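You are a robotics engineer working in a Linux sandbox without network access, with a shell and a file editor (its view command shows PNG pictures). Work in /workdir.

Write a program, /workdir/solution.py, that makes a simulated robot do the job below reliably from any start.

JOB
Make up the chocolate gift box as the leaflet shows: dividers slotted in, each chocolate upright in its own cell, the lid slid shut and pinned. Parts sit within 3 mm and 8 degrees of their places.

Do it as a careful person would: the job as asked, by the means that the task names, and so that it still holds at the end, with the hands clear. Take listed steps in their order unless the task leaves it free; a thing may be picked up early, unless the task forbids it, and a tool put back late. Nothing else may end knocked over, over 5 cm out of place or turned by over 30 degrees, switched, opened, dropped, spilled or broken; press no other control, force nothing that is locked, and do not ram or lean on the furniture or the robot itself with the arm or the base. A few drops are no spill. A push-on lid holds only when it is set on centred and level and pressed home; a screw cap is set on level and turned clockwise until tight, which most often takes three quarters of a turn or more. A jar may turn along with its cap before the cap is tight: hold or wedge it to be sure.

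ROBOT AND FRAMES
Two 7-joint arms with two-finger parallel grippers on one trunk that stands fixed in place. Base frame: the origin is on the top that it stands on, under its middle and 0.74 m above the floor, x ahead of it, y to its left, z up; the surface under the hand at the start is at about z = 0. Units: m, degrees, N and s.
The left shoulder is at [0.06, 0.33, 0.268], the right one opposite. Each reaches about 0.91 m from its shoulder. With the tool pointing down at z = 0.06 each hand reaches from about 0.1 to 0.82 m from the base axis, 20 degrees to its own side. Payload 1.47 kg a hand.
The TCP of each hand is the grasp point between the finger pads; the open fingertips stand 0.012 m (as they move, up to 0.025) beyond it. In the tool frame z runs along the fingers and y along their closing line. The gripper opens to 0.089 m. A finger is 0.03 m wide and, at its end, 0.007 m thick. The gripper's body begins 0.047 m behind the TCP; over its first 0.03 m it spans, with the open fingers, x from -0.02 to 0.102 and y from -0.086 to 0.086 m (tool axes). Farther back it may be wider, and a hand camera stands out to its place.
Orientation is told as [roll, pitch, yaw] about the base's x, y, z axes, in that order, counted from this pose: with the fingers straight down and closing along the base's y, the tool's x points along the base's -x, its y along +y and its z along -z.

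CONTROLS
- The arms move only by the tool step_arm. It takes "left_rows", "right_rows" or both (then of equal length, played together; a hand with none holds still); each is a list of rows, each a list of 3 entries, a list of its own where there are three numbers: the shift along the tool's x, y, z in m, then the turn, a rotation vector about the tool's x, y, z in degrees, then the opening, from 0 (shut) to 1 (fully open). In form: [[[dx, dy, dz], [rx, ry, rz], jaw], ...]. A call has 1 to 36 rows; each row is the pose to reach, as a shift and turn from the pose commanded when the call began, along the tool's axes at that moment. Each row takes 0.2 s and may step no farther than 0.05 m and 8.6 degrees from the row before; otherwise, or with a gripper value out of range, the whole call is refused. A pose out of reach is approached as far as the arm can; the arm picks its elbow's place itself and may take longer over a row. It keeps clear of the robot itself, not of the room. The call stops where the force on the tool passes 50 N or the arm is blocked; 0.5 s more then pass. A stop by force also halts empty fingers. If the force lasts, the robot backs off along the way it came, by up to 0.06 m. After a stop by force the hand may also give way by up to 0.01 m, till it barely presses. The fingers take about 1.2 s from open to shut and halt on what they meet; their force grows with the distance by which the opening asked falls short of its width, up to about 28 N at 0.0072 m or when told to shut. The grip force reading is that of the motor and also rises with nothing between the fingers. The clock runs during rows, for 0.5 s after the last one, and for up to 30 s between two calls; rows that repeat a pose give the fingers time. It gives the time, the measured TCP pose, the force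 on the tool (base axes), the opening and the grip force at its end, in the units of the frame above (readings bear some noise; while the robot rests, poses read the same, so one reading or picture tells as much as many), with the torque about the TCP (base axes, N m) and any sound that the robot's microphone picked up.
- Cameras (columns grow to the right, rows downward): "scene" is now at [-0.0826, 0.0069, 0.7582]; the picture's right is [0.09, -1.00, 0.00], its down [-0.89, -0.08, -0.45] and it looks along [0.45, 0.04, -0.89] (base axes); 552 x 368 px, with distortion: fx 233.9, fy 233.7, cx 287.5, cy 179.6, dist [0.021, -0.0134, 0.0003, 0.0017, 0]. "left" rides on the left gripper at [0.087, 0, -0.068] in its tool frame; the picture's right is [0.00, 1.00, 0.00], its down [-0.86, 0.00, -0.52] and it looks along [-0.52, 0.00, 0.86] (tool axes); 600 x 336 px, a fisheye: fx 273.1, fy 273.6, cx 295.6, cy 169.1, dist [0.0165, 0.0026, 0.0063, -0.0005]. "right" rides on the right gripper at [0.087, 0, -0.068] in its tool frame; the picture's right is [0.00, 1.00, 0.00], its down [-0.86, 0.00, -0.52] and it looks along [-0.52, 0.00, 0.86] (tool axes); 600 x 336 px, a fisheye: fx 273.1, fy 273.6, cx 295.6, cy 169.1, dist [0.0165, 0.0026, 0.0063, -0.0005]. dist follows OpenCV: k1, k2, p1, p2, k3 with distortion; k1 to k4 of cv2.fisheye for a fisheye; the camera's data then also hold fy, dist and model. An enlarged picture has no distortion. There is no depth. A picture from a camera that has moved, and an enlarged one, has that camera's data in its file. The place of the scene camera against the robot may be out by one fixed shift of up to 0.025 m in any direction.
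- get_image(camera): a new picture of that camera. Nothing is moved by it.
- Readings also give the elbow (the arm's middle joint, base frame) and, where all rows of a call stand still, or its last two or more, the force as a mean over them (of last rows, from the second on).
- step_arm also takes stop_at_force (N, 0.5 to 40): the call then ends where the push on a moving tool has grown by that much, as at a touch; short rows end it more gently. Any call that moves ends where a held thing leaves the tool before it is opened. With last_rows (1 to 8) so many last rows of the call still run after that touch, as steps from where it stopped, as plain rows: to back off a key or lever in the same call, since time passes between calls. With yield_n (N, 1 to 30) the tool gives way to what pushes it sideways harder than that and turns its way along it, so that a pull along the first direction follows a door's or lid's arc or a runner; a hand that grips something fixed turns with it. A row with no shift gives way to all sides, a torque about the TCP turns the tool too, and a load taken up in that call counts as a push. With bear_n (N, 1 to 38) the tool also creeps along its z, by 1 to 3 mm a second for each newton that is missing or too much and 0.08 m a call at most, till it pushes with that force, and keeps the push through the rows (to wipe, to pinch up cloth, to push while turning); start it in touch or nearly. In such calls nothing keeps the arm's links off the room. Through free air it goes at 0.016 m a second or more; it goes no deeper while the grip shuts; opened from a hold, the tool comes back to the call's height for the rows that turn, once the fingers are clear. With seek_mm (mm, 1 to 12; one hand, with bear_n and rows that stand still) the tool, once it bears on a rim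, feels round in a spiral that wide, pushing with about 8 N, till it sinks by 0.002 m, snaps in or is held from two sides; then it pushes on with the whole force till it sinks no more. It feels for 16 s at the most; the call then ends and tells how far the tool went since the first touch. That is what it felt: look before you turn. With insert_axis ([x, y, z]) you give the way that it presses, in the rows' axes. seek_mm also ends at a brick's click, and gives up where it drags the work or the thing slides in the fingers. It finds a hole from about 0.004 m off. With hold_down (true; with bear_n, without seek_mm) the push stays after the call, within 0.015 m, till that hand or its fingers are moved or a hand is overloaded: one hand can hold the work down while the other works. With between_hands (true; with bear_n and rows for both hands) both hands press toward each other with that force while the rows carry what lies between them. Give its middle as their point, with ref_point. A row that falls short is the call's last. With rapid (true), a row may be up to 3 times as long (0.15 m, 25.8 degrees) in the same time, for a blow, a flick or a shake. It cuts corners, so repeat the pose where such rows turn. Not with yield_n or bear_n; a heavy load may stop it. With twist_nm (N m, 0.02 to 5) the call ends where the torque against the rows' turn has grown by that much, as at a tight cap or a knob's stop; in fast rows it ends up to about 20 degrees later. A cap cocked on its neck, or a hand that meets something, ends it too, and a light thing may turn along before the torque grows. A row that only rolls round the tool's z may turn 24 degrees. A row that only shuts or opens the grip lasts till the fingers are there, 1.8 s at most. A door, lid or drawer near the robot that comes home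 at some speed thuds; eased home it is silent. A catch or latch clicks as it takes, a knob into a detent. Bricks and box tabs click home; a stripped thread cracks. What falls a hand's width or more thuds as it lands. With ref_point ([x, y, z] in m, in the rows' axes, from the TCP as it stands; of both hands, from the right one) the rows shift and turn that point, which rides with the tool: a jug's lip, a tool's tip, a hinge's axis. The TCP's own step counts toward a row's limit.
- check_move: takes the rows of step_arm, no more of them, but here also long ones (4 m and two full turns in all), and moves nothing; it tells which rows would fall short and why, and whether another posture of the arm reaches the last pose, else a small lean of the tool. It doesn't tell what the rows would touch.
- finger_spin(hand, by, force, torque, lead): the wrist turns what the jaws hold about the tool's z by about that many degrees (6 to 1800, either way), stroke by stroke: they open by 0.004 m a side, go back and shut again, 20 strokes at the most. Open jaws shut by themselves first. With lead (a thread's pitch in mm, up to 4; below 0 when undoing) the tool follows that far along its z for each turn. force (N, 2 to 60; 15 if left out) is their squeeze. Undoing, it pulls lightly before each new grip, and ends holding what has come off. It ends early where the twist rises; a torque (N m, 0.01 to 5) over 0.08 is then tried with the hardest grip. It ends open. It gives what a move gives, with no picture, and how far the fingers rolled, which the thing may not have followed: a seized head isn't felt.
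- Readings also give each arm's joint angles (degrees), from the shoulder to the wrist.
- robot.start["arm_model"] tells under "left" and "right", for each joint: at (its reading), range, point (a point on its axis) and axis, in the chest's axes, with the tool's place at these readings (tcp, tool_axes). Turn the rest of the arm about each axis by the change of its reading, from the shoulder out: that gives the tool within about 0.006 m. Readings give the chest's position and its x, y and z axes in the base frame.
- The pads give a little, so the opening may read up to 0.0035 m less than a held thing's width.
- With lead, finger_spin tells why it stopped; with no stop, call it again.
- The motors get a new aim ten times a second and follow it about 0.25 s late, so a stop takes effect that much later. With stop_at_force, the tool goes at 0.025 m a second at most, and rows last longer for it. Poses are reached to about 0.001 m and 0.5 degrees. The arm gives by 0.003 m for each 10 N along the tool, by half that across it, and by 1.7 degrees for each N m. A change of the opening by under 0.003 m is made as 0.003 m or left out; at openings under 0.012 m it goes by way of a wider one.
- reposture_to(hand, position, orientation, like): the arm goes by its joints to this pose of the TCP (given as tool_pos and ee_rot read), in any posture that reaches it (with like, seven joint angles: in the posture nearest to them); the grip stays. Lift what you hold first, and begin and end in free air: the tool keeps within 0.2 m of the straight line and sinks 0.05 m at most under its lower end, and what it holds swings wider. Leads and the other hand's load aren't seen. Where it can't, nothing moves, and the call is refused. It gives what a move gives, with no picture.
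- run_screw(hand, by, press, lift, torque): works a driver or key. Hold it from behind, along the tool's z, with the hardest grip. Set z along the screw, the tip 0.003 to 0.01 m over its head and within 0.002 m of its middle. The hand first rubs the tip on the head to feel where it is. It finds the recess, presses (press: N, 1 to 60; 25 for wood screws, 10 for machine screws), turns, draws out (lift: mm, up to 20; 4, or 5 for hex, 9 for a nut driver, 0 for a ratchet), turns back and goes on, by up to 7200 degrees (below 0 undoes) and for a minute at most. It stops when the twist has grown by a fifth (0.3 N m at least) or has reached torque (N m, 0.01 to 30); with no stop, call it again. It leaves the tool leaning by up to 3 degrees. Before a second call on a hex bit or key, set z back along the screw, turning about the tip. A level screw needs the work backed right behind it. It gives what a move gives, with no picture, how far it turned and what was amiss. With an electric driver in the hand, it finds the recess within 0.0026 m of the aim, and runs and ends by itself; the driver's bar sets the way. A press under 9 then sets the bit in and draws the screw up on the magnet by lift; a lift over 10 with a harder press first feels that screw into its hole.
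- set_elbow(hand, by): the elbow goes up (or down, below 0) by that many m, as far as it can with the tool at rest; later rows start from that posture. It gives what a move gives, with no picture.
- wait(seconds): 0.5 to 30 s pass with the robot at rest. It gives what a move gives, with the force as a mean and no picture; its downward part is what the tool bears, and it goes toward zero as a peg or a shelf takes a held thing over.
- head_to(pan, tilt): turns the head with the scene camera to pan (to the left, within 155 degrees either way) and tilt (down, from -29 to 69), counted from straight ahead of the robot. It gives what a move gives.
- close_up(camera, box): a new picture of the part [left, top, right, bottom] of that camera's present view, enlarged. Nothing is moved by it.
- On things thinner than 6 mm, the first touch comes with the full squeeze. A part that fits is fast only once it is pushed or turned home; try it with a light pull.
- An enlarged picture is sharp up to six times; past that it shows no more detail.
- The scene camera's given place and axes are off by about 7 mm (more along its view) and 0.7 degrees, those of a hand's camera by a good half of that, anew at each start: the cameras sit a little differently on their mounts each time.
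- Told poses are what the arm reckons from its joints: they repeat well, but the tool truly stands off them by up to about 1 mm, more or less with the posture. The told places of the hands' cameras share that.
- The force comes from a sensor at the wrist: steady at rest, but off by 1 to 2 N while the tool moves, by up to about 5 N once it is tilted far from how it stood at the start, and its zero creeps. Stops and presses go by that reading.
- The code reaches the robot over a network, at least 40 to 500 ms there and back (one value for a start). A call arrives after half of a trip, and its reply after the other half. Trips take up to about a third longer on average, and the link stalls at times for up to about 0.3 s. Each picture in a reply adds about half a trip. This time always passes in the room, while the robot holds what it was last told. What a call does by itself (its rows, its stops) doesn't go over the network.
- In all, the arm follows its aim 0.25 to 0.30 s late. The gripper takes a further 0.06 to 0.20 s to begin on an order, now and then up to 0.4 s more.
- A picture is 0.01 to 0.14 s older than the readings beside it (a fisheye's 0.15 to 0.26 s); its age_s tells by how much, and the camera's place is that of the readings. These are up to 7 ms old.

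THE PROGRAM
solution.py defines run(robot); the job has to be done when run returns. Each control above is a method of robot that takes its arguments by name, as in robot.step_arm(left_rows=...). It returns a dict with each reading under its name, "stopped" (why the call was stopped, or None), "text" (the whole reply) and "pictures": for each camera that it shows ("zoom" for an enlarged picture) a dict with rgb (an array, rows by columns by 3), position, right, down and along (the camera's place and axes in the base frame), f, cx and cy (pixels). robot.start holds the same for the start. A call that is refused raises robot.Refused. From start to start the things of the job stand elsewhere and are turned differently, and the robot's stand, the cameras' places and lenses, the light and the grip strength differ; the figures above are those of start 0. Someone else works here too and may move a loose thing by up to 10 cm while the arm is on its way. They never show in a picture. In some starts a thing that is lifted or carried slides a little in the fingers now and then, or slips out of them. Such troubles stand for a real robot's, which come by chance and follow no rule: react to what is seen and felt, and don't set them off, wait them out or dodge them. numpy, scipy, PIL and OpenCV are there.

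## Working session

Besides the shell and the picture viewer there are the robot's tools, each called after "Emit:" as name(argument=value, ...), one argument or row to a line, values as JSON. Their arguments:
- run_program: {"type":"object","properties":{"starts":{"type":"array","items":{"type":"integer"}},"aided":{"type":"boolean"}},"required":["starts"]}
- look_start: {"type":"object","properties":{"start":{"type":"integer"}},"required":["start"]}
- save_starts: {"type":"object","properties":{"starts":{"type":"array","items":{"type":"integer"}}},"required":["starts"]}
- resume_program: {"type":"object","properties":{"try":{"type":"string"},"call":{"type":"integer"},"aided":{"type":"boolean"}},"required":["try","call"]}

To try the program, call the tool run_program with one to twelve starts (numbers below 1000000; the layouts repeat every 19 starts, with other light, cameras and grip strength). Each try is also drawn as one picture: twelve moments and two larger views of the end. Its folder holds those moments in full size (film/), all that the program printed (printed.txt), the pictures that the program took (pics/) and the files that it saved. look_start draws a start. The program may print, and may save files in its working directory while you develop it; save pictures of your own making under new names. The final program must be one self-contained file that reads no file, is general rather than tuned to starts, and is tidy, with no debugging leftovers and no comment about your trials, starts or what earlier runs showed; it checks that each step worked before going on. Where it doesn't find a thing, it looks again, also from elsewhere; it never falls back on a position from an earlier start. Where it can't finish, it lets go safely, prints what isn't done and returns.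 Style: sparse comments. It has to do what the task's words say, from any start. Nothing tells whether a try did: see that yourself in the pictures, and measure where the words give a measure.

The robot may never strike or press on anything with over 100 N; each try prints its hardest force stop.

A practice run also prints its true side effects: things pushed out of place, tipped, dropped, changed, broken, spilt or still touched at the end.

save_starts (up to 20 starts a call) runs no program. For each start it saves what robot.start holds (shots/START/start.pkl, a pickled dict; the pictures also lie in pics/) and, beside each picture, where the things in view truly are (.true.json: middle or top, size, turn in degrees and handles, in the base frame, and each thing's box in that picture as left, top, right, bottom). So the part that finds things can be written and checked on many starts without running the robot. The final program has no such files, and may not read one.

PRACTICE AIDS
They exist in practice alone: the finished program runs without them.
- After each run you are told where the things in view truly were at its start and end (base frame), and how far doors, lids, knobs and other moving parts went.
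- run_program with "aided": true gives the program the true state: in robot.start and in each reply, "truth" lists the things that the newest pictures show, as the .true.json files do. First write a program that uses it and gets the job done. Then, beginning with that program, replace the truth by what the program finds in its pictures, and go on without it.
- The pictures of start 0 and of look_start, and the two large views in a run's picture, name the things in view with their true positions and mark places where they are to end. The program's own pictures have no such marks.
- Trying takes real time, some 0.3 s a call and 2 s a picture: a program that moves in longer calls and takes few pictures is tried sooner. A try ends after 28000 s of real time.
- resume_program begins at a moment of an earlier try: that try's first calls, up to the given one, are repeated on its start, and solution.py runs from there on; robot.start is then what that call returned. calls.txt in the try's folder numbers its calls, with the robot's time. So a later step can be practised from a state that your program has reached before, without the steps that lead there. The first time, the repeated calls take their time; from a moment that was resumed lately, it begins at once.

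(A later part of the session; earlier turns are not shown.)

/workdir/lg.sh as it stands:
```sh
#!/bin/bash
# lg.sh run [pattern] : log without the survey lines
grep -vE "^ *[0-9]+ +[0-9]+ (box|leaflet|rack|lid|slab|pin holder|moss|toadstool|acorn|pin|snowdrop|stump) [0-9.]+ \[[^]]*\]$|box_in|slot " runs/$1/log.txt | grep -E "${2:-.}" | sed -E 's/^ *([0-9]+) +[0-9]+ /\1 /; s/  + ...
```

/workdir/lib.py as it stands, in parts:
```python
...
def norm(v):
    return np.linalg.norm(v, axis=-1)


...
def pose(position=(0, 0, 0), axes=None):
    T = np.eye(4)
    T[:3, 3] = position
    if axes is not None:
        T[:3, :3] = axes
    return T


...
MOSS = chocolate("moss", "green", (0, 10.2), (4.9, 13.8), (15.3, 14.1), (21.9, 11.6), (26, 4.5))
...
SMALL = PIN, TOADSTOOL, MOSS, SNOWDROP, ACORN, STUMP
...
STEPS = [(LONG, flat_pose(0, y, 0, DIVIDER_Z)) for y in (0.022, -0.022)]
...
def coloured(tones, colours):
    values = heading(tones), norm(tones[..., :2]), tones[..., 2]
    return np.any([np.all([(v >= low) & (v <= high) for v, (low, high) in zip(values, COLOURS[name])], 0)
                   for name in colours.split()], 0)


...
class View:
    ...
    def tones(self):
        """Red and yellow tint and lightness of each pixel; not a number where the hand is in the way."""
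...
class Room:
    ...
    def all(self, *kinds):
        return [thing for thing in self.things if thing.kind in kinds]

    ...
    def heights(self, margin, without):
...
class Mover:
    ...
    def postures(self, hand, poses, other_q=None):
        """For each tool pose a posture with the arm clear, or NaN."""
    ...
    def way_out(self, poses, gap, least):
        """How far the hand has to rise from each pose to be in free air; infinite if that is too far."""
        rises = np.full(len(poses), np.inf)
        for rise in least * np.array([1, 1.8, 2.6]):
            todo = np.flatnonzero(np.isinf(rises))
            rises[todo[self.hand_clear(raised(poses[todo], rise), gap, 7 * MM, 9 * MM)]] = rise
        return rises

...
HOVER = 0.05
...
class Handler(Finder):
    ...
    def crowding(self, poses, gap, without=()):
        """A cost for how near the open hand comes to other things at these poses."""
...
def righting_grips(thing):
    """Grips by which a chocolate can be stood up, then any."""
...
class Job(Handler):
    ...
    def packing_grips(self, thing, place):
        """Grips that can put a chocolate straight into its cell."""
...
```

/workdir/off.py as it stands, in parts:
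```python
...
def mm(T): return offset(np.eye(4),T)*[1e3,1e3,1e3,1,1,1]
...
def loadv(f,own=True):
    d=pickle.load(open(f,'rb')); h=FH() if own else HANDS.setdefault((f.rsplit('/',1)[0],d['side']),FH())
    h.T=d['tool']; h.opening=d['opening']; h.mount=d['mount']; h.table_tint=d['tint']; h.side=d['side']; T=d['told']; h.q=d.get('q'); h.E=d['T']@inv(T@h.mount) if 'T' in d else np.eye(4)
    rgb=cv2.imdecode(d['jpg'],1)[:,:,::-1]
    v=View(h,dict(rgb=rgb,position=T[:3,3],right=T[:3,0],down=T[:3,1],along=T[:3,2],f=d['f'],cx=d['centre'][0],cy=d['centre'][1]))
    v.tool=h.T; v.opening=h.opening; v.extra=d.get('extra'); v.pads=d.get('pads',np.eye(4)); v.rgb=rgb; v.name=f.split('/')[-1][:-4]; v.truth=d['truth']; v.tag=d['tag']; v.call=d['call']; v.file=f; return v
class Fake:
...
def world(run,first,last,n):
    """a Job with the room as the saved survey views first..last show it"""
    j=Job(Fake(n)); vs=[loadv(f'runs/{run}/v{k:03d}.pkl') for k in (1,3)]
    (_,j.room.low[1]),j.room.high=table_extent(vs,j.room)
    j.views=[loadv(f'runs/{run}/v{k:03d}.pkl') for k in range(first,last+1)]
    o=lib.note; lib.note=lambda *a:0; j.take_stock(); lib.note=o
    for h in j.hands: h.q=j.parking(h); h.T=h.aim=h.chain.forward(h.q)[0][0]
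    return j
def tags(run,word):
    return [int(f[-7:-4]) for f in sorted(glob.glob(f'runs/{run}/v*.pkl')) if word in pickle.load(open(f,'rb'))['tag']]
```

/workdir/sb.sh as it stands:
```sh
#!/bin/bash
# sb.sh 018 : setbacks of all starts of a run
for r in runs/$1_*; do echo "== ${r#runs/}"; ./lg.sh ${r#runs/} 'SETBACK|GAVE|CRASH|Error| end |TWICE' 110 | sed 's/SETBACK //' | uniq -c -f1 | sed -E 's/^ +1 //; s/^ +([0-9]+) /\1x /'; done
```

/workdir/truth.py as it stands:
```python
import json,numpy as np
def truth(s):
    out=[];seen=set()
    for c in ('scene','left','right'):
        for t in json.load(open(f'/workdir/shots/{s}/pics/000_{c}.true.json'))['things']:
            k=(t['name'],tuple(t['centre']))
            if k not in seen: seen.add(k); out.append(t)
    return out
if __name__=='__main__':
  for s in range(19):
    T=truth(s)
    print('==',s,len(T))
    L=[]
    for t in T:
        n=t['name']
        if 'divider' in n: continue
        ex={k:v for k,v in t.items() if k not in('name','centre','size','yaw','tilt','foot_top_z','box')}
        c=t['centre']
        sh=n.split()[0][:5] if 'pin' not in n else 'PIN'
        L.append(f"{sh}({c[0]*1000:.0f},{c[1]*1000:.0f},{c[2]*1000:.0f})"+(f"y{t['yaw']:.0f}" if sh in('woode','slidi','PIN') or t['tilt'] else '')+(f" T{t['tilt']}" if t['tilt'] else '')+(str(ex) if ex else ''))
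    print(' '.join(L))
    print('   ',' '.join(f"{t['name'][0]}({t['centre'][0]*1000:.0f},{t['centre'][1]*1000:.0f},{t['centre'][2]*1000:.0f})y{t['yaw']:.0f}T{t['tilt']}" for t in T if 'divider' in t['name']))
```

Emit:
run_program(
  starts=[38,39,40,42,43,45,46,47,48,49,52,60],
  aided=true,
)

```text
start 38: the program ran to its end; ended at 1177 s after 587 calls; force stops 0; side effects: none; picture: runs/026_start38/film.png
truly, at the start (base frame, m): wooden chocolate box middle [0.369, 0.066, 0.023], turned -88.0 degrees; long divider middle [0.277, -0.309, 0.019], turned -112.0 degrees; long divider middle [0.316, -0.325, 0.019], turned -112.0 degrees; short divider middle [0.354, -0.341, 0.019], turned -112.0 degrees; short divider middle [0.393, -0.357, 0.019], turned -112.0 degrees; moss chocolate middle [0.476, 0.228, 0.013], turned -78.0 degrees; toadstool chocolate middle [0.429, 0.286, 0.026], turned -76.0 degrees; stump chocolate middle [0.292, 0.454, 0.012], turned 118.0 degrees; snowdrop chocolate middle [0.225, 0.079, 0.014], turned -142.0 degrees; acorn chocolate middle [0.408, 0.434, 0.015], turned 129.0 degrees; moss chocolate middle [0.368, 0.498, 0.013], turned -100.0 degrees; toadstool chocolate middle [0.257, 0.186, 0.014], turned -157.0 degrees; stump chocolate middle [0.185, 0.134, 0.012], turned -9.0 degrees; snowdrop chocolate middle [0.212, -0.068, 0.014], turned 24.0 degrees; sliding lid middle [0.338, -0.13, 0.009], turned -96.0 degrees; toadstool lock pin middle [0.114, 0.201, 0.006], turned 9.0 degrees
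truly, at the end (base frame, m): wooden chocolate box middle [0.37, 0.066, 0.023], turned -88.0 degrees; long divider middle [0.393, 0.067, 0.015], turned -88.0 degrees; long divider middle [0.349, 0.065, 0.015], turned -88.0 degrees; short divider middle [0.372, 0.043, 0.015], turned 2.0 degrees; short divider middle [0.37, 0.09, 0.015], turned 2.0 degrees; moss chocolate middle [0.325, 0.111, 0.018], turned -177.0 degrees; toadstool chocolate middle [0.413, 0.115, 0.019], turned 165.0 degrees; stump chocolate middle [0.328, 0.018, 0.017], turned -46.0 degrees; snowdrop chocolate middle [0.369, 0.114, 0.019], turned -86.0 degrees; acorn chocolate middle [0.37, 0.066, 0.02], turned 130.0 degrees; moss chocolate middle [0.372, 0.019, 0.018], turned 60.0 degrees; toadstool chocolate middle [0.326, 0.065, 0.019], turned 146.0 degrees; stump chocolate middle [0.415, 0.068, 0.017], turned 73.0 degrees; snowdrop chocolate middle [0.417, 0.022, 0.019], turned 101.0 degrees; sliding lid middle [0.37, 0.064, 0.046], turned -88.0 degrees; toadstool lock pin middle [0.373, -0.008, 0.051], turned 143.0 degrees

start 39: the program ran to its end; ended at 1226 s after 575 calls; force stops 0; side effects: none; picture: runs/026_start39/film.png
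truly, at the start (base frame, m): wooden chocolate box middle [0.331, -0.038, 0.023], turned -93.0 degrees; long divider middle [0.35, -0.486, 0.019], turned -58.0 degrees; long divider middle [0.386, -0.463, 0.019], turned -58.0 degrees; short divider middle [0.421, -0.441, 0.019], turned -58.0 degrees; short divider middle [0.457, -0.418, 0.019], turned -58.0 degrees; moss chocolate middle [0.275, 0.324, 0.013], turned 101.0 degrees; toadstool chocolate middle [0.308, 0.391, 0.014], turned 125.0 degrees; stump chocolate middle [0.363, 0.409, 0.012], turned -64.0 degrees; snowdrop chocolate middle [0.475, 0.126, 0.014], turned -70.0 degrees; acorn chocolate middle [0.459, 0.034, 0.015], turned -160.0 degrees; moss chocolate middle [0.197, 0.209, 0.025], turned 172.0 degrees; toadstool chocolate middle [0.206, -0.042, 0.014], turned -178.0 degrees; stump chocolate middle [0.325, 0.1, 0.024], turned -149.0 degrees; snowdrop chocolate middle [0.148, 0.108, 0.011], turned 63.0 degrees; sliding lid middle [0.251, -0.25, 0.009], turned -82.0 degrees; toadstool lock pin middle [0.452, 0.184, 0.006], turned -147.0 degrees
truly, at the end (base frame, m): wooden chocolate box middle [0.331, -0.037, 0.023], turned -93.0 degrees; long divider middle [0.353, -0.038, 0.015], turned 87.0 degrees; long divider middle [0.309, -0.036, 0.015], turned -93.0 degrees; short divider middle [0.33, -0.061, 0.015], turned -3.0 degrees; short divider middle [0.332, -0.014, 0.015], turned -3.0 degrees; moss chocolate middle [0.329, -0.084, 0.018], turned -24.0 degrees; toadstool chocolate middle [0.378, 0.007, 0.019], turned 160.0 degrees; stump chocolate middle [0.285, -0.082, 0.017], turned -33.0 degrees; snowdrop chocolate middle [0.373, -0.086, 0.019], turned 124.0 degrees; acorn chocolate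 middle [0.332, -0.037, 0.02], turned -139.0 degrees; moss chocolate middle [0.29, 0.012, 0.018], turned 141.0 degrees; toadstool chocolate middle [0.287, -0.035, 0.019], turned -157.0 degrees; stump chocolate middle [0.375, -0.04, 0.017], turned 137.0 degrees; snowdrop chocolate middle [0.334, 0.009, 0.019], turned -169.0 degrees; sliding lid middle [0.331, -0.039, 0.046], turned -93.0 degrees; toadstool lock pin middle [0.327, -0.111, 0.051], turned -105.0 degrees

start 40: the program ran to its end; ended at 1156 s after 659 calls; force stops 0; side effects: none; picture: runs/026_start40/film.png
truly, at the start (base frame, m): wooden chocolate box middle [0.289, -0.095, 0.023], turned -93.0 degrees; long divider middle [0.308, -0.494, 0.019], turned -96.0 degrees; long divider middle [0.35, -0.498, 0.019], turned -96.0 degrees; short divider middle [0.392, -0.503, 0.019], turned -96.0 degrees; short divider middle [0.434, -0.508, 0.019], turned -96.0 degrees; moss chocolate middle [0.203, 0.31, 0.013], turned -79.0 degrees; toadstool chocolate middle [0.204, 0.149, 0.026], turned -77.0 degrees; stump chocolate middle [0.191, 0.057, 0.012], turned 1.0 degrees; snowdrop chocolate middle [0.424, -0.112, 0.014], turned -131.0 degrees; acorn chocolate middle [0.296, 0.042, 0.018], turned 146.0 degrees; moss chocolate middle [0.33, 0.336, 0.013], turned 77.0 degrees; toadstool chocolate middle [0.293, 0.217, 0.026], turned -110.0 degrees; stump chocolate middle [0.383, 0.233, 0.013], turned 97.0 degrees; snowdrop chocolate middle [0.415, 0.082, 0.011], turned 99.0 degrees; sliding lid middle [0.322, -0.292, 0.009], turned -96.0 degrees; toadstool lock pin middle [0.469, 0.207, 0.006], turned 124.0 degrees
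truly, at the end (base frame, m): wooden chocolate box middle [0.29, -0.094, 0.023], turned -93.0 degrees; long divider middle [0.313, -0.095, 0.015], turned -93.0 degrees; long divider middle [0.268, -0.093, 0.015], turned -93.0 degrees; short divider middle [0.289, -0.117, 0.015], turned -3.0 degrees; short divider middle [0.291, -0.071, 0.015], turned -3.0 degrees; moss chocolate middle [0.249, -0.045, 0.018], turned 160.0 degrees; toadstool chocolate middle [0.337, -0.049, 0.019], turned 15.0 degrees; stump chocolate middle [0.333, -0.096, 0.017], turned -28.0 degrees; snowdrop chocolate middle [0.292, -0.047, 0.019], turned -179.0 degrees; acorn chocolate middle [0.291, -0.093, 0.02], turned 96.0 degrees; moss chocolate middle [0.287, -0.141, 0.018], turned 72.0 degrees; toadstool chocolate middle [0.245, -0.092, 0.019], turned -67.0 degrees; stump chocolate middle [0.245, -0.139, 0.017], turned 15.0 degrees; snowdrop chocolate middle [0.332, -0.143, 0.019], turned 74.0 degrees; sliding lid middle [0.29, -0.096, 0.046], turned -93.0 degrees; toadstool lock pin middle [0.286, -0.167, 0.051], turned 178.0 degrees

start 42: the program ran to its end; ended at 2232 s after 1115 calls; force stops 0; side effects: none; picture: runs/026_start42/film.png
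truly, at the start (base frame, m): wooden chocolate box middle [0.185, -0.104, 0.023], turned -88.0 degrees; long divider middle [0.116, -0.513, 0.019], turned -103.0 degrees; long divider middle [0.157, -0.522, 0.019], turned -103.0 degrees; short divider middle [0.198, -0.532, 0.019], turned -103.0 degrees; short divider middle [0.239, -0.541, 0.019], turned -103.0 degrees; moss chocolate middle [0.257, 0.198, 0.013], turned 136.0 degrees; toadstool chocolate middle [0.06, -0.08, 0.014], turned -132.0 degrees; stump chocolate middle [0.305, -0.023, 0.012], turned -11.0 degrees; snowdrop chocolate middle [0.32, 0.05, 0.011], turned -46.0 degrees; acorn chocolate middle [0.077, 0.046, 0.013], turned -85.0 degrees; moss chocolate middle [0.206, 0.153, 0.025], turned 111.0 degrees; toadstool chocolate middle [0.082, 0.095, 0.013], turned -83.0 degrees; stump chocolate middle [0.116, 0.237, 0.012], turned 151.0 degrees; snowdrop chocolate middle [0.068, -0.204, 0.014], turned 30.0 degrees; sliding lid middle [0.228, -0.306, 0.009], turned -89.0 degrees; toadstool lock pin middle [0.016, 0.189, 0.006], turned -143.0 degrees
truly, at the end (base frame, m): wooden chocolate box middle [0.186, -0.104, 0.023], turned -88.0 degrees; long divider middle [0.208, -0.104, 0.015], turned -88.0 degrees; long divider middle [0.164, -0.105, 0.015], turned 92.0 degrees; short divider middle [0.187, -0.128, 0.015], turned -178.0 degrees; short divider middle [0.185, -0.081, 0.015], turned 2.0 degrees; moss chocolate middle [0.188, -0.153, 0.018], turned 131.0 degrees; toadstool chocolate middle [0.229, -0.055, 0.019], turned 177.0 degrees; stump chocolate middle [0.229, -0.103, 0.017], turned 21.0 degrees; snowdrop chocolate middle [0.231, -0.149, 0.019], turned -53.0 degrees; acorn chocolate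 middle [0.186, -0.105, 0.02], turned -72.0 degrees; moss chocolate middle [0.14, -0.059, 0.018], turned -70.0 degrees; toadstool chocolate middle [0.142, -0.106, 0.019], turned -167.0 degrees; stump chocolate middle [0.144, -0.153, 0.017], turned 146.0 degrees; snowdrop chocolate middle [0.184, -0.058, 0.019], turned -128.0 degrees; sliding lid middle [0.229, -0.304, 0.009], turned -89.0 degrees; toadstool lock pin middle [0.016, 0.189, 0.006], turned -143.0 degrees

start 43: the program ran to its end; ended at 1258 s after 750 calls; force stops 0; side effects: none; picture: runs/026_start43/film.png
truly, at the start (base frame, m): wooden chocolate box middle [0.283, -0.075, 0.023], turned -85.0 degrees; long divider middle [0.364, -0.492, 0.019], turned -65.0 degrees; long divider middle [0.402, -0.475, 0.019], turned -65.0 degrees; short divider middle [0.44, -0.457, 0.019], turned -65.0 degrees; short divider middle [0.478, -0.439, 0.019], turned -65.0 degrees; moss chocolate middle [0.399, 0.242, 0.013], turned -108.0 degrees; toadstool chocolate middle [0.41, 0.18, 0.014], turned -115.0 degrees; stump chocolate middle [0.187, 0.19, 0.012], turned -107.0 degrees; snowdrop chocolate middle [0.403, 0.018, 0.011], turned 48.0 degrees; acorn chocolate middle [0.157, -0.028, 0.015], turned 146.0 degrees; moss chocolate middle [0.355, 0.191, 0.025], turned -36.0 degrees; toadstool chocolate middle [0.347, 0.364, 0.014], turned -169.0 degrees; stump chocolate middle [0.407, -0.172, 0.012], turned 124.0 degrees; snowdrop chocolate middle [0.151, -0.186, 0.014], turned -172.0 degrees; sliding lid middle [0.295, -0.26, 0.009], turned -93.0 degrees; toadstool lock pin middle [0.117, 0.223, 0.006], turned -79.0 degrees
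truly, at the end (base frame, m): wooden chocolate box middle [0.284, -0.077, 0.023], turned -85.0 degrees; long divider middle [0.306, -0.075, 0.015], turned -84.0 degrees; long divider middle [0.263, -0.079, 0.015], turned -84.0 degrees; short divider middle [0.287, -0.101, 0.015], turned 5.0 degrees; short divider middle [0.282, -0.054, 0.015], turned 5.0 degrees; moss chocolate middle [0.236, -0.035, 0.018], turned -148.0 degrees; toadstool chocolate middle [0.323, -0.027, 0.019], turned 132.0 degrees; stump chocolate middle [0.245, -0.128, 0.017], turned -31.0 degrees; snowdrop chocolate middle [0.28, -0.031, 0.019], turned -52.0 degrees; acorn chocolate middle [0.285, -0.078, 0.02], turned -164.0 degrees; moss chocolate middle [0.289, -0.125, 0.018], turned -5.0 degrees; toadstool chocolate middle [0.241, -0.082, 0.019], turned 123.0 degrees; stump chocolate middle [0.327, -0.074, 0.017], turned 122.0 degrees; snowdrop chocolate middle [0.333, -0.119, 0.019], turned 23.0 degrees; sliding lid middle [0.285, -0.08, 0.046], turned -84.0 degrees; toadstool lock pin middle [0.292, -0.152, 0.051], turned -124.0 degrees

start 45: the program ran to its end; ended at 1232 s after 638 calls; force stops 0; side effects: none; picture: runs/026_start45/film.png
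truly, at the start (base frame, m): wooden chocolate box middle [0.368, -0.041, 0.023], turned -91.0 degrees; long divider middle [0.313, -0.453, 0.019], turned -79.0 degrees; long divider middle [0.354, -0.445, 0.019], turned -79.0 degrees; short divider middle [0.395, -0.437, 0.019], turned -79.0 degrees; short divider middle [0.437, -0.429, 0.019], turned -79.0 degrees; moss chocolate middle [0.24, 0.119, 0.013], turned 167.0 degrees; toadstool chocolate middle [0.463, 0.243, 0.014], turned -46.0 degrees; stump chocolate middle [0.199, 0.276, 0.012], turned 124.0 degrees; snowdrop chocolate middle [0.425, 0.292, 0.014], turned -7.0 degrees; acorn chocolate middle [0.218, 0.025, 0.015], turned 149.0 degrees; moss chocolate middle [0.445, 0.346, 0.013], turned -162.0 degrees; toadstool chocolate middle [0.384, 0.397, 0.014], turned 41.0 degrees; stump chocolate middle [0.253, 0.361, 0.012], turned -110.0 degrees; snowdrop chocolate middle [0.47, 0.075, 0.014], turned 155.0 degrees; sliding lid middle [0.394, -0.241, 0.009], turned -68.0 degrees; toadstool lock pin middle [0.357, 0.3, 0.006], turned 76.0 degrees
truly, at the end (base frame, m): wooden chocolate box middle [0.368, -0.04, 0.023], turned -92.0 degrees; long divider middle [0.391, -0.04, 0.015], turned -92.0 degrees; long divider middle [0.346, -0.039, 0.015], turned 88.0 degrees; short divider middle [0.368, -0.063, 0.015], turned -2.0 degrees; short divider middle [0.369, -0.016, 0.015], turned -2.0 degrees; moss chocolate middle [0.326, 0.009, 0.018], turned -37.0 degrees; toadstool chocolate middle [0.322, -0.039, 0.019], turned -155.0 degrees; stump chocolate middle [0.324, -0.085, 0.017], turned 63.0 degrees; snowdrop chocolate middle [0.369, 0.007, 0.019], turned -3.0 degrees; acorn chocolate middle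 [0.369, -0.04, 0.02], turned 108.0 degrees; moss chocolate middle [0.367, -0.086, 0.018], turned 170.0 degrees; toadstool chocolate middle [0.413, 0.006, 0.019], turned -109.0 degrees; stump chocolate middle [0.412, -0.04, 0.017], turned 66.0 degrees; snowdrop chocolate middle [0.41, -0.088, 0.019], turned -37.0 degrees; sliding lid middle [0.369, -0.042, 0.046], turned -91.0 degrees; toadstool lock pin middle [0.367, -0.114, 0.051], turned -100.0 degrees

start 46: the program ran to its end; ended at 993 s after 560 calls; force stops 0; side effects: none; picture: runs/026_start46/film.png
truly, at the start (base frame, m): wooden chocolate box middle [0.373, -0.045, 0.023], turned -90.0 degrees; long divider middle [0.186, -0.418, 0.019], turned -76.0 degrees; long divider middle [0.226, -0.408, 0.019], turned -76.0 degrees; short divider middle [0.267, -0.398, 0.019], turned -76.0 degrees; short divider middle [0.308, -0.387, 0.019], turned -76.0 degrees; moss chocolate middle [0.309, 0.131, 0.025], turned -132.0 degrees; toadstool chocolate middle [0.476, 0.168, 0.014], turned 121.0 degrees; stump chocolate middle [0.357, 0.402, 0.012], turned -97.0 degrees; snowdrop chocolate middle [0.474, 0.083, 0.014], turned -68.0 degrees; acorn chocolate middle [0.205, -0.063, 0.015], turned -93.0 degrees; moss chocolate middle [0.322, 0.219, 0.025], turned 179.0 degrees; toadstool chocolate middle [0.279, 0.35, 0.014], turned -63.0 degrees; stump chocolate middle [0.468, 0.296, 0.012], turned -15.0 degrees; snowdrop chocolate middle [0.238, 0.25, 0.014], turned -20.0 degrees; sliding lid middle [0.335, -0.225, 0.009], turned -90.0 degrees; toadstool lock pin middle [0.4, 0.374, 0.03], turned -16.0 degrees
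truly, at the end (base frame, m): wooden chocolate box middle [0.373, -0.046, 0.023], turned -90.0 degrees; long divider middle [0.395, -0.046, 0.015], turned -90.0 degrees; long divider middle [0.351, -0.046, 0.015], turned -90.0 degrees; short divider middle [0.373, -0.069, 0.015], turned 0.0 degrees; short divider middle [0.374, -0.023, 0.015], turned 0.0 degrees; moss chocolate middle [0.329, 0.001, 0.018], turned -138.0 degrees; toadstool chocolate middle [0.33, -0.045, 0.019], turned 29.0 degrees; stump chocolate middle [0.418, -0.046, 0.017], turned 152.0 degrees; snowdrop chocolate middle [0.417, -0.093, 0.019], turned 97.0 degrees; acorn chocolate middle [0.374, -0.046, 0.02], turned -72.0 degrees; moss chocolate middle [0.373, -0.093, 0.018], turned 104.0 degrees; toadstool chocolate middle [0.418, 0.001, 0.019], turned -118.0 degrees; stump chocolate middle [0.33, -0.092, 0.017], turned 31.0 degrees; snowdrop chocolate middle [0.374, 0.002, 0.019], turned -117.0 degrees; sliding lid middle [0.373, -0.048, 0.046], turned -90.0 degrees; toadstool lock pin middle [0.373, -0.119, 0.051], turned -95.0 degrees

start 47: the program ran to its end; ended at 1133 s after 675 calls; force stops 0; side effects: none; picture: runs/026_start47/film.png
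truly, at the start (base frame, m): wooden chocolate box middle [0.348, -0.026, 0.023], turned -90.0 degrees; long divider middle [0.337, -0.401, 0.019], turned -116.0 degrees; long divider middle [0.374, -0.42, 0.019], turned -116.0 degrees; short divider middle [0.412, -0.438, 0.019], turned -116.0 degrees; short divider middle [0.45, -0.456, 0.019], turned -116.0 degrees; moss chocolate middle [0.455, 0.181, 0.015], turned 31.0 degrees; toadstool chocolate middle [0.324, 0.421, 0.014], turned -104.0 degrees; stump chocolate middle [0.237, -0.075, 0.012], turned -138.0 degrees; snowdrop chocolate middle [0.461, -0.064, 0.014], turned 101.0 degrees; acorn chocolate middle [0.214, 0.278, 0.015], turned -27.0 degrees; moss chocolate middle [0.331, 0.094, 0.025], turned 115.0 degrees; toadstool chocolate middle [0.412, 0.344, 0.014], turned -83.0 degrees; stump chocolate middle [0.461, -0.137, 0.012], turned -59.0 degrees; snowdrop chocolate middle [0.204, -0.011, 0.014], turned 75.0 degrees; sliding lid middle [0.298, -0.222, 0.009], turned 24.0 degrees; toadstool lock pin middle [0.163, 0.231, 0.006], turned -173.0 degrees
truly, at the end (base frame, m): wooden chocolate box middle [0.348, -0.026, 0.023], turned -90.0 degrees; long divider middle [0.371, -0.026, 0.015], turned -90.0 degrees; long divider middle [0.327, -0.026, 0.015], turned -90.0 degrees; short divider middle [0.349, -0.049, 0.015], turned 0.0 degrees; short divider middle [0.349, -0.003, 0.015], turned 0.0 degrees; moss chocolate middle [0.349, -0.072, 0.018], turned 111.0 degrees; toadstool chocolate middle [0.392, 0.021, 0.019], turned -78.0 degrees; stump chocolate middle [0.305, -0.073, 0.017], turned -90.0 degrees; snowdrop chocolate middle [0.349, 0.021, 0.019], turned 48.0 degrees; acorn chocolate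 middle [0.349, -0.026, 0.02], turned 142.0 degrees; moss chocolate middle [0.304, 0.021, 0.018], turned 148.0 degrees; toadstool chocolate middle [0.303, -0.025, 0.019], turned -152.0 degrees; stump chocolate middle [0.392, -0.026, 0.017], turned -67.0 degrees; snowdrop chocolate middle [0.392, -0.071, 0.019], turned 145.0 degrees; sliding lid middle [0.348, -0.028, 0.046], turned -90.0 degrees; toadstool lock pin middle [0.348, -0.1, 0.051], turned -89.0 degrees

start 48: the program ran to its end; ended at 1108 s after 677 calls; force stops 0; side effects: none; picture: runs/026_start48/film.png
truly, at the start (base frame, m): wooden chocolate box middle [0.348, -0.026, 0.023], turned -90.0 degrees; long divider middle [0.343, -0.468, 0.019], turned -61.0 degrees; long divider middle [0.379, -0.448, 0.019], turned -61.0 degrees; short divider middle [0.416, -0.428, 0.019], turned -61.0 degrees; short divider middle [0.453, -0.407, 0.019], turned -61.0 degrees; moss chocolate middle [0.46, 0.122, 0.013], turned 139.0 degrees; toadstool chocolate middle [0.422, 0.327, 0.014], turned 117.0 degrees; stump chocolate middle [0.453, -0.025, 0.012], turned 4.0 degrees; snowdrop chocolate middle [0.488, 0.23, 0.014], turned -77.0 degrees; acorn chocolate middle [0.285, 0.383, 0.015], turned -127.0 degrees; moss chocolate middle [0.466, 0.027, 0.013], turned -29.0 degrees; toadstool chocolate middle [0.405, 0.068, 0.013], turned -175.0 degrees; stump chocolate middle [0.357, 0.267, 0.024], turned -54.0 degrees; snowdrop chocolate middle [0.221, 0.266, 0.014], turned -78.0 degrees; sliding lid middle [0.397, -0.244, 0.009], turned -87.0 degrees; toadstool lock pin middle [0.211, -0.033, 0.006], turned -145.0 degrees
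truly, at the end (base frame, m): wooden chocolate box middle [0.348, -0.025, 0.023], turned -90.0 degrees; long divider middle [0.37, -0.024, 0.015], turned 91.0 degrees; long divider middle [0.326, -0.024, 0.015], turned -89.0 degrees; short divider middle [0.349, -0.048, 0.015], turned 0.0 degrees; short divider middle [0.348, -0.001, 0.015], turned 0.0 degrees; moss chocolate middle [0.349, -0.072, 0.018], turned 50.0 degrees; toadstool chocolate middle [0.392, 0.023, 0.019], turned -17.0 degrees; stump chocolate middle [0.304, -0.071, 0.017], turned 9.0 degrees; snowdrop chocolate middle [0.392, -0.071, 0.019], turned 73.0 degrees; acorn chocolate middle [0.349, -0.024, 0.02], turned -145.0 degrees; moss chocolate middle [0.304, 0.022, 0.018], turned -160.0 degrees; toadstool chocolate middle [0.304, -0.025, 0.019], turned 9.0 degrees; stump chocolate middle [0.393, -0.025, 0.017], turned -135.0 degrees; snowdrop chocolate middle [0.349, 0.023, 0.019], turned 98.0 degrees; sliding lid middle [0.348, -0.026, 0.046], turned -90.0 degrees; toadstool lock pin middle [0.349, -0.099, 0.051], turned -153.0 degrees

start 49: the program ran to its end; ended at 1424 s after 813 calls; force stops 0; side effects: none; picture: runs/026_start49/film.png
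truly, at the start (base frame, m): wooden chocolate box middle [0.278, -0.129, 0.023], turned -98.0 degrees; long divider middle [0.143, -0.546, 0.019], turned -68.0 degrees; long divider middle [0.182, -0.53, 0.019], turned -68.0 degrees; short divider middle [0.221, -0.514, 0.019], turned -68.0 degrees; short divider middle [0.259, -0.498, 0.019], turned -68.0 degrees; moss chocolate middle [0.238, 0.313, 0.013], turned 18.0 degrees; toadstool chocolate middle [0.348, 0.054, 0.014], turned 21.0 degrees; stump chocolate middle [0.271, 0.132, 0.024], turned 100.0 degrees; snowdrop chocolate middle [0.126, 0.178, 0.014], turned 135.0 degrees; acorn chocolate middle [0.101, -0.092, 0.015], turned -31.0 degrees; moss chocolate middle [0.141, -0.174, 0.013], turned -169.0 degrees; toadstool chocolate middle [0.318, -0.033, 0.013], turned -4.0 degrees; stump chocolate middle [0.363, 0.198, 0.012], turned -167.0 degrees; snowdrop chocolate middle [0.191, 0.15, 0.026], turned 27.0 degrees; sliding lid middle [0.242, -0.328, 0.009], turned -97.0 degrees; toadstool lock pin middle [0.324, 0.358, 0.006], turned -151.0 degrees
truly, at the end (base frame, m): wooden chocolate box middle [0.277, -0.129, 0.023], turned -98.0 degrees; long divider middle [0.299, -0.132, 0.015], turned -98.0 degrees; long divider middle [0.256, -0.126, 0.015], turned 82.0 degrees; short divider middle [0.274, -0.152, 0.015], turned 172.0 degrees; short divider middle [0.281, -0.105, 0.015], turned 172.0 degrees; moss chocolate middle [0.241, -0.077, 0.018], turned -126.0 degrees; toadstool chocolate middle [0.328, -0.088, 0.019], turned -120.0 degrees; stump chocolate middle [0.321, -0.135, 0.017], turned 60.0 degrees; snowdrop chocolate middle [0.286, -0.082, 0.019], turned 46.0 degrees; acorn chocolate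 middle [0.278, -0.129, 0.02], turned 2.0 degrees; moss chocolate middle [0.271, -0.175, 0.018], turned 66.0 degrees; toadstool chocolate middle [0.233, -0.122, 0.019], turned 81.0 degrees; stump chocolate middle [0.228, -0.169, 0.017], turned -113.0 degrees; snowdrop chocolate middle [0.315, -0.181, 0.019], turned -43.0 degrees; sliding lid middle [0.277, -0.131, 0.046], turned -98.0 degrees; toadstool lock pin middle [0.267, -0.203, 0.051], turned 42.0 degrees

start 52: the program ran to its end; ended at 1323 s after 655 calls; force stops 0; side effects: none; picture: runs/026_start52/film.png
truly, at the start (base frame, m): wooden chocolate box middle [0.347, 0.057, 0.023], turned -91.0 degrees; long divider middle [0.325, -0.32, 0.019], turned -110.0 degrees; long divider middle [0.364, -0.334, 0.019], turned -110.0 degrees; short divider middle [0.404, -0.348, 0.019], turned -110.0 degrees; short divider middle [0.443, -0.362, 0.019], turned -110.0 degrees; moss chocolate middle [0.309, 0.425, 0.014], turned 93.0 degrees; toadstool chocolate middle [0.469, 0.052, 0.014], turned 30.0 degrees; stump chocolate middle [0.264, 0.403, 0.012], turned 1.0 degrees; snowdrop chocolate middle [0.474, 0.166, 0.014], turned 179.0 degrees; acorn chocolate middle [0.312, 0.212, 0.027], turned -135.0 degrees; moss chocolate middle [0.462, 0.249, 0.013], turned -86.0 degrees; toadstool chocolate middle [0.37, 0.507, 0.014], turned 141.0 degrees; stump chocolate middle [0.231, 0.1, 0.012], turned -175.0 degrees; snowdrop chocolate middle [0.229, 0.233, 0.011], turned 41.0 degrees; sliding lid middle [0.392, -0.13, 0.009], turned -78.0 degrees; toadstool lock pin middle [0.185, 0.39, 0.006], turned 16.0 degrees
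truly, at the end (base frame, m): wooden chocolate box middle [0.346, 0.057, 0.023], turned -91.0 degrees; long divider middle [0.369, 0.057, 0.015], turned -91.0 degrees; long divider middle [0.325, 0.058, 0.015], turned -91.0 degrees; short divider middle [0.346, 0.034, 0.015], turned -1.0 degrees; short divider middle [0.347, 0.081, 0.015], turned -1.0 degrees; moss chocolate middle [0.303, 0.106, 0.018], turned -86.0 degrees; toadstool chocolate middle [0.303, 0.058, 0.019], turned -9.0 degrees; stump chocolate middle [0.302, 0.011, 0.017], turned -45.0 degrees; snowdrop chocolate middle [0.346, 0.103, 0.019], turned -163.0 degrees; acorn chocolate middle [0.347, 0.057, 0.02], turned -95.0 degrees; moss chocolate middle [0.346, 0.009, 0.018], turned -15.0 degrees; toadstool chocolate middle [0.391, 0.103, 0.019], turned -25.0 degrees; stump chocolate middle [0.39, 0.056, 0.017], turned 134.0 degrees; snowdrop chocolate middle [0.389, 0.009, 0.019], turned -14.0 degrees; sliding lid middle [0.346, 0.056, 0.046], turned -91.0 degrees; toadstool lock pin middle [0.345, -0.016, 0.051], turned -2.0 degrees

start 60: the program ran to its end; ended at 1147 s after 553 calls; force stops 0; side effects: none; picture: runs/026_start60/film.png
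truly, at the start (base frame, m): wooden chocolate box middle [0.348, 0.058, 0.023], turned -93.0 degrees; long divider middle [0.334, -0.328, 0.019], turned -84.0 degrees; long divider middle [0.376, -0.323, 0.019], turned -84.0 degrees; short divider middle [0.418, -0.319, 0.019], turned -84.0 degrees; short divider middle [0.459, -0.315, 0.019], turned -84.0 degrees; moss chocolate middle [0.459, 0.245, 0.013], turned 46.0 degrees; toadstool chocolate middle [0.326, 0.334, 0.026], turned -143.0 degrees; stump chocolate middle [0.303, 0.213, 0.024], turned 161.0 degrees; snowdrop chocolate middle [0.456, 0.178, 0.014], turned -13.0 degrees; acorn chocolate middle [0.461, 0.084, 0.015], turned 84.0 degrees; moss chocolate middle [0.145, 0.262, 0.013], turned -113.0 degrees; toadstool chocolate middle [0.266, 0.432, 0.014], turned -133.0 degrees; stump chocolate middle [0.232, 0.386, 0.012], turned -179.0 degrees; snowdrop chocolate middle [0.225, 0.129, 0.014], turned 134.0 degrees; sliding lid middle [0.293, -0.131, 0.009], turned -84.0 degrees; toadstool lock pin middle [0.461, 0.309, 0.007], turned -9.0 degrees
truly, at the end (base frame, m): wooden chocolate box middle [0.349, 0.058, 0.023], turned -93.0 degrees; long divider middle [0.371, 0.057, 0.015], turned -93.0 degrees; long divider middle [0.327, 0.059, 0.015], turned -93.0 degrees; short divider middle [0.348, 0.035, 0.015], turned -3.0 degrees; short divider middle [0.35, 0.082, 0.015], turned -3.0 degrees; moss chocolate middle [0.347, 0.011, 0.018], turned 12.0 degrees; toadstool chocolate middle [0.326, 0.334, 0.026], turned -143.0 degrees; stump chocolate middle [0.393, 0.057, 0.017], turned 97.0 degrees; snowdrop chocolate middle [0.352, 0.105, 0.019], turned -30.0 degrees; acorn chocolate middle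 [0.349, 0.058, 0.02], turned 45.0 degrees; moss chocolate middle [0.145, 0.262, 0.013], turned -113.0 degrees; toadstool chocolate middle [0.396, 0.102, 0.019], turned -121.0 degrees; stump chocolate middle [0.232, 0.386, 0.012], turned -179.0 degrees; snowdrop chocolate middle [0.391, 0.01, 0.019], turned 160.0 degrees; sliding lid middle [0.293, -0.131, 0.009], turned -84.0 degrees; toadstool lock pin middle [0.461, 0.309, 0.007], turned -9.0 degrees
```

```bash
cd /workdir; ./sb.sh 026
```

```text
== 026_start38
739 the acorn is not where it should be
1177 end done 15
== 026_start39
1226 end done 15
== 026_start40
668 the moss is not where it should be
1156 end done 15
== 026_start42
211 LOOK TWICE {'pin': 1, 'toadstool': -1}
995 there is no room for the fingers beside the acorn
1077 LOOK TWICE {'acorn': -1, 'stump': 1}
1352 no stump is to be seen
6x 1703 the right hand finds no free way
2231 end NOT DONE 13
== 026_start43
426 the toadstool is not where it should be
1258 end done 15
== 026_start45
918 the toadstool is not where it should be
1232 end done 15
== 026_start46
993 end done 15
== 026_start47
170 LOOK TWICE {'stump': 1}
1133 end done 15
== 026_start48
561 the snowdrop is not where it should be
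1108 end done 15
== 026_start49
1424 end done 15
== 026_start52
1323 end done 15
== 026_start60
6x 792 there is no room for the fingers beside the moss
1147 end NOT DONE 10
```

```bash
cd /workdir && ./lg.sh 026_start60 . 170 | awk '$1>=770 && $1<=870' | head -20; echo; ./lg.sh 026_start42 . 170 | awk '$1>=1640 && $1<=1810' | sed 's/REFUSED reposture_to//; s/it found no way there; nothing moved/NOWAY/'| head -50
```

```text
777 refit box [ 0.01 0.19 0.03 -0.07 0.06 -0.01] 0.89
777 refit acorn [ 0.53 -0.12 0.13 -0.02 0.16 0. ] 0.9
777 CHECK acorn [ 0.53 -0.12 0.13 -0.02 0.16 0. ]
777 true-est acorn [-0.29 0.81 0.26] tilt 0 0 
777 STEP moss [-47. -44.]
792 inspect moss [144.89 261.94 12.87] tilt 2 share 0.90 lead 0.37
792 SETBACK there is no room for the fingers beside the moss
792 STEP moss [-47. -44.]
847 refit box [0.03 0.06 0.19 0.04 0.03 0.01] 0.89
847 refit moss [-0.63 -0.63 -0.03 -0.1 0.04 -0. ] 0.17
861 inspect moss [144.87 261.56 12.62] tilt 2 share 1.00 lead 0.44
861 SETBACK there is no room for the fingers beside the moss
861 STEP moss [-47. -44.]

1640 grasp toadstool 0.0278 0.0261 5.3 [-0.2 -1.1 -0.7]
1647 refit toadstool [-0.02 -0.05 0.14 0.25 -0.49 0. ] 0.96
1647 refit box [-0.28 0.06 -0.03 -0.04 0.13 -0.01] 0.91
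1647 true-est toadstool [0.2 0.29 0.27] tilt 0 1 
1647 miss [ 0.05 -0.02 0. ] clear [5.79]
1652 left 0.0 [-0.36 -0.06 11.5 ]
1667 refit box [ 0.33 -0.23 0.21 0.03 -0.11 -0.01] 0.88
1667 refit toadstool [-0.04 -0.15 0.12 0.2 0.21 -0. ] 0.87
1667 CHECK toadstool [-0.04 -0.15 0.12 0.2 0.21 -0. ]
1667 true-est toadstool [ 1.29 0.23 -0.05] tilt 0 0 
1667 STEP lid [0. 0.]
1688 LID [ 227.88 -303.87 0.14 0.12 -0.22 -89.28] 0.93
1688 refit lid [ 0.01 -0.01 0.11 0.18 -0.04 -0.01] 0.93
1688 true-est lid [ 0.13 0.05 -0.11] tilt 0 0 dyaw 0.3
1695 approach lid right 270.0 -10.0 0.0 -2.6 cost 5.9
1695 refit lid [-0.23 0.28 0.02 -0.04 -0. -0.06] 0.95
1701 grasp lid 0.0111 0.0116 23.1 [-0.1 -0.1 -0.5]
1703 SETBACK the right hand finds no free way
1703 STEP lid [0. 0.]
1774 refit box [ 0.56 -0.88 0.31 -0.14 -0.03 -0.28] 0.87
1774 refit lid's bar [ 0.11 0.27 -1.06 0.05 0.86 -0.03] 0.54
1794 LID [ 227.95 -303.53 0.03 -0.06 -0.17 -89.33] 0.93
1794 refit lid [ 0.01 -0. 0.01 0.05 -0.1 -0.01] 0.93
1794 true-est lid [ 0.04 -0.3 -0.01] tilt 0 0 dyaw 0.3
1800 approach lid right 270.0 -10.0 0.0 -2.6 cost 5.9
1800 refit lid [-0.04 0.25 0.02 -0.04 0. -0.04] 0.98
1807 grasp lid 0.0111 0.0116 23.0 [-0.1 -0.5 -0.2]
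1809 SETBACK the right hand finds no free way
1809 STEP lid [0. 0.]
```

```bash
cd /workdir && grep -c REFUSED runs/026_*/log.txt | sed 's/runs.026_start//; s/.log.txt//' | tr '\n' ' '; for s in 42 49 43; do echo; ./lg.sh 026_start$s REFUSED 200 | sed 's/REFUSED reposture_to//; s/it found no way there; nothing moved//' | head -12; done; cat > tmp/a.py <<'E'
from off import *
t=tags('026_start60','overview'); j=world('026_start60',t[4],t[7],3)
th=min(j.room.all(MOSS),key=lambda t:norm(t.middle-(.145,.262,0))); th.T=pose((.1449,.2619,.0125))
print([(t.kind.name,mm(t.T)[:2].round()) for t in j.room.all(*SMALL)])
for name,g in [('pack',next(j.packing_grips(th,STEPS[10][1])))]+[('other',g) for g in righting_grips(th)]:
    P=th.T@g.poses; gap=g.width+.009; c=g.costs+j.crowding(P,gap,[th]); ok=np.flatnonzero(np.isfinite(c)); r=j.way_out(P[ok],gap,HOVER); print(name,len(P),np.isfinite(g.costs).sum(),len(ok),np.isfinite(r).sum())
    ok=ok[np.isfinite(r)]
    for h in j.hands:
        q=j.postures(h,P[ok]); k=np.isfinite(q[:,0]); print('  ',h.side,k.sum(),q[k][:1].round(), sorted(set(g.lean[ok][k])))
E
python3 tmp/a.py
```

```text
38:1 39:0 40:0 42:10 43:35 45:0 46:0 47:1 48:30 49:68 52:2 60:0 
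973   right [0.08 0.05 0.16] [ 83.38 11.25 -0.31 113.48 6.58 84.67 10.73]
975   right [0.08 0.05 0.16] [ 83.38 11.25 -0.31 113.48 6.58 84.67 10.73]
976   right [0.08 0.05 0.16] [ 83.38 11.25 -0.31 113.48 6.58 84.67 10.73]
978   right [0.08 0.05 0.16] [ 83.38 11.25 -0.31 113.48 6.58 84.67 10.73]
989   right [0.08 0.05 0.16] [ 83.39 11.25 -0.31 113.52 6.58 84.62 10.73]
992   right [0.08 0.05 0.16] [ 83.39 11.25 -0.31 113.52 6.58 84.62 10.73]
994   right [0.08 0.05 0.16] [ 83.39 11.25 -0.31 113.52 6.58 84.62 10.73]
995   right [0.08 0.05 0.16] [ 83.39 11.25 -0.31 113.52 6.58 84.62 10.73]
1602   left [0.4 0.26 0.08] [ 21.85 -6.3 13.61 169.04 63.49 -17.36 -30.17]
1604   left [0.4 0.26 0.08] [ 21.85 -6.3 13.61 169.04 63.49 -17.36 -30.17]

614   right [0.13 0.18 0.14] [ 81.82 13.13 0. 115.07 -0. 51.8 101.85]
616   right [0.13 0.18 0.14] [ 81.82 13.13 0. 115.07 -0. 51.8 101.85]
618   right [0.13 0.18 0.14] [ 81.82 13.13 0. 115.07 -0. 51.8 101.85]
619   right [0.13 0.18 0.14] [ 81.82 13.13 0. 115.07 -0. 51.8 101.85]
766   left [ 0.14 -0.17 0.08] [ 80.94 18.75 -0. 118.26 0. 42.99 20.91]
768   left [ 0.14 -0.17 0.08] [ 80.94 18.75 -0. 118.26 0. 42.99 20.91]
770   left [ 0.14 -0.17 0.08] [ 80.94 18.75 -0. 118.26 0. 42.99 20.91]
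770   left [ 0.14 -0.17 0.08] [ 80.94 18.74 -0. 118.27 0. 42.98 40.91]
770   left [ 0.14 -0.17 0.08] [ 80.94 18.75 -0. 118.26 0. 42.99 0.91]
772   left [ 0.14 -0.17 0.08] [ 80.94 18.75 -0. 118.26 0. 42.99 0.91]
774   left [ 0.14 -0.17 0.14] [ 80.94 12.98 -0. 115.21 0. 51.81 60.91]
776   left [ 0.14 -0.17 0.14] [ 80.94 12.98 -0. 115.21 0. 51.81 60.91]

561   left [ 0.16 -0.18 0.08] [ 78.93 21.03 0. 115.02 -0. 43.95 -91.07]
563   left [ 0.16 -0.18 0.08] [ 78.93 21.03 0. 115.02 -0. 43.95 -91.07]
565   left [ 0.16 -0.18 0.08] [ 78.93 21.03 0. 115.02 -0. 43.95 -91.07]
566   left [ 0.16 -0.18 0.08] [ 78.93 21.03 0. 115.02 -0. 43.95 -91.07]
566   left [ 0.16 -0.18 0.08] [ 78.94 21.02 0. 115.03 -0.01 43.94 88.94]
569   left [ 0.16 -0.18 0.08] [ 78.94 21.02 0. 115.03 -0.01 43.94 88.94]
571   left [ 0.16 -0.18 0.08] [ 78.94 21.02 0. 115.03 -0.01 43.94 88.94]
571   left [ 0.17 -0.18 0.09] [ 77.52 20.01 0.35 115.22 -0.1 44.62 68.37]
571   left [ 0.16 -0.18 0.08] [ 79. 20.47 0. 115.87 -0.01 43.66 109. ]
572   left [ 0.16 -0.18 0.08] [ 79. 20.47 0. 115.87 -0.01 43.66 109. ]
572   left [ 0.16 -0.18 0.09] [ 77.65 20.04 0.9 115.74 -0.45 44.18 94.15]
572   left [ 0.16 -0.18 0.08] [ 79.18 19.99 0. 116.6 -0.01 43.41 129.18]
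[('toadstool', array([326., 335.])), ('moss', array([145., 262.])), ('pin', array([456., 291.])), ('stump', array([230., 387.]))]
pack 252 72 0 0
   right 0 [] []
   left 0 [] []
other 17280 17280 4 0
   right 0 [] []
   left 0 [] []
other 1512 1512 3 0
   right 0 [] []
   left 0 [] []
other 1512 1512 2 0
   right 0 [] []
   left 0 [] []
```

```bash
cd /workdir && cat > tmp/b.py <<'E'
from off import *
t=tags('026_start60','overview'); j=world('026_start60',t[4],t[7],3)
print([(t.kind.name,mm(t.T)[[0,1,5]].round()) for t in j.room.things+j.room.zones],j.room.low,j.room.high)
h=j.room.heights(0,())[500:1400,500:2100]
cv2.imwrite('tmp/m.png',cv2.applyColorMap(np.uint8(np.clip(np.sqrt(h)*14,0,255)),cv2.COLORMAP_JET)[::-2,::-2])
for n in (3,22,41,0,4,1000): print(n, Job(Fake(n)).left.chain.shoulder, Job(Fake(n)).right.chain.shoulder)
E
python3 tmp/b.py
```

```text
[('box', array([350.,  58.,  87.])), ('leaflet', array([520., 173.,   5.])), ('rack', array([ 396., -321.,   96.])), ('lid', array([ 293., -129.,  -85.])), ('slab', array([249., 258.,   0.])), ('pin holder', array([349., 429.,   0.])), ('rack with dividers', array([ 396., -321.,   96.])), ('toadstool', array([326., 335.,   0.])), ('moss', array([148., 261.,   0.])), ('pin', array([456., 291.,   0.])), ('stump', array([230., 387.,   0.])), ("zone round an arm's base", array([  60., -330.,    0.])), ("zone round an arm's base", array([ 60., 330.,   0.]))] [-0.06 -0.54] [0.75 0.69]
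3 [0.06 0.33 0.27] [ 0.06 -0.33  0.27]
22 [0.06 0.33 0.27] [ 0.06 -0.33  0.27]
41 [0.06 0.33 0.27] [ 0.06 -0.33  0.27]
0 [0.06 0.33 0.27] [ 0.06 -0.33  0.27]
4 [0.06 0.33 0.27] [ 0.06 -0.33  0.27]
1000 [0.06 0.33 0.27] [ 0.06 -0.33  0.27]
```

View /workdir/tmp/m.png

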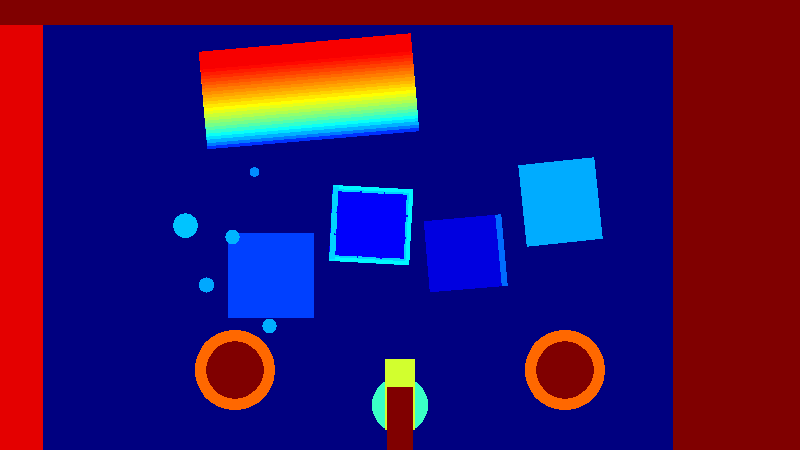

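```bash
cd /workdir && for r in runs/026_* runs/021_* runs/018_*; do echo -n "${r#runs/} "; grep -E " slab " $r/log.txt | awk '{print $4}' | sort -n | sed -n '1p;$p' | tr '\n' ' '; done | sed 's/_start/:/g'; echo; cat > tmp/b.py <<'E'
from off import *
t=tags('026_start60','overview'); v=loadv(f'runs/026_start60/v{t[3]:03d}.pkl')
im=v.rgb[:,:,::-1].copy(); m=im//2
m[coloured(v.tones,'pale')]=(0,255,0); m[coloured(v.tones,'cream')]=(0,255,255); m[coloured(v.tones,'table')]=(255,0,0)
L=cv2.applyColorMap(np.uint8(np.clip(128+np.nan_to_num(v.tones[...,2])*200,0,255)),cv2.COLORMAP_JET)
cv2.imwrite('tmp/m.png',cv2.resize(np.hstack([im,m,L]),None,fx=.75,fy=.75)); print(v.hand.table_tint)
E
python3 tmp/b.py
```

```text
026:38 0.9 0.91 026:39 0.86 0.86 026:40 0.86 0.89 026:42 0.88 0.95 026:43 0.64 0.88 026:45 0.88 0.92 026:46 0.58 0.81 026:47 0.85 0.87 026:48 0.55 0.91 026:49 0.83 0.83 026:52 0.89 0.89 026:60 0.85 0.88 021:10 0.54 0.9 021:11 0.85 0.86 021:12 0.84 0.87 021:13 0.86 0.93 021:14 0.88 0.91 021:15 0.87 0.94 021:16 0.82 0.86 021:17 0.83 0.92 021:18 0.85 0.87 021:4 0.85 0.93 021:5 0.64 0.89 021:6 0.86 0.86 018:0 0.87 0.88 018:10 0.55 0.91 018:11 0.85 0.92 018:14 0.87 0.95 018:15 0.86 0.92 018:17 0.84 0.93 018:23 0.85 0.95 018:5 0.64 0.92 018:6 0.83 0.88 018:7 0.88 0.89 018:8 0.82 0.83 018:9 0.86 0.92 
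[-0.02 -0.03]
```

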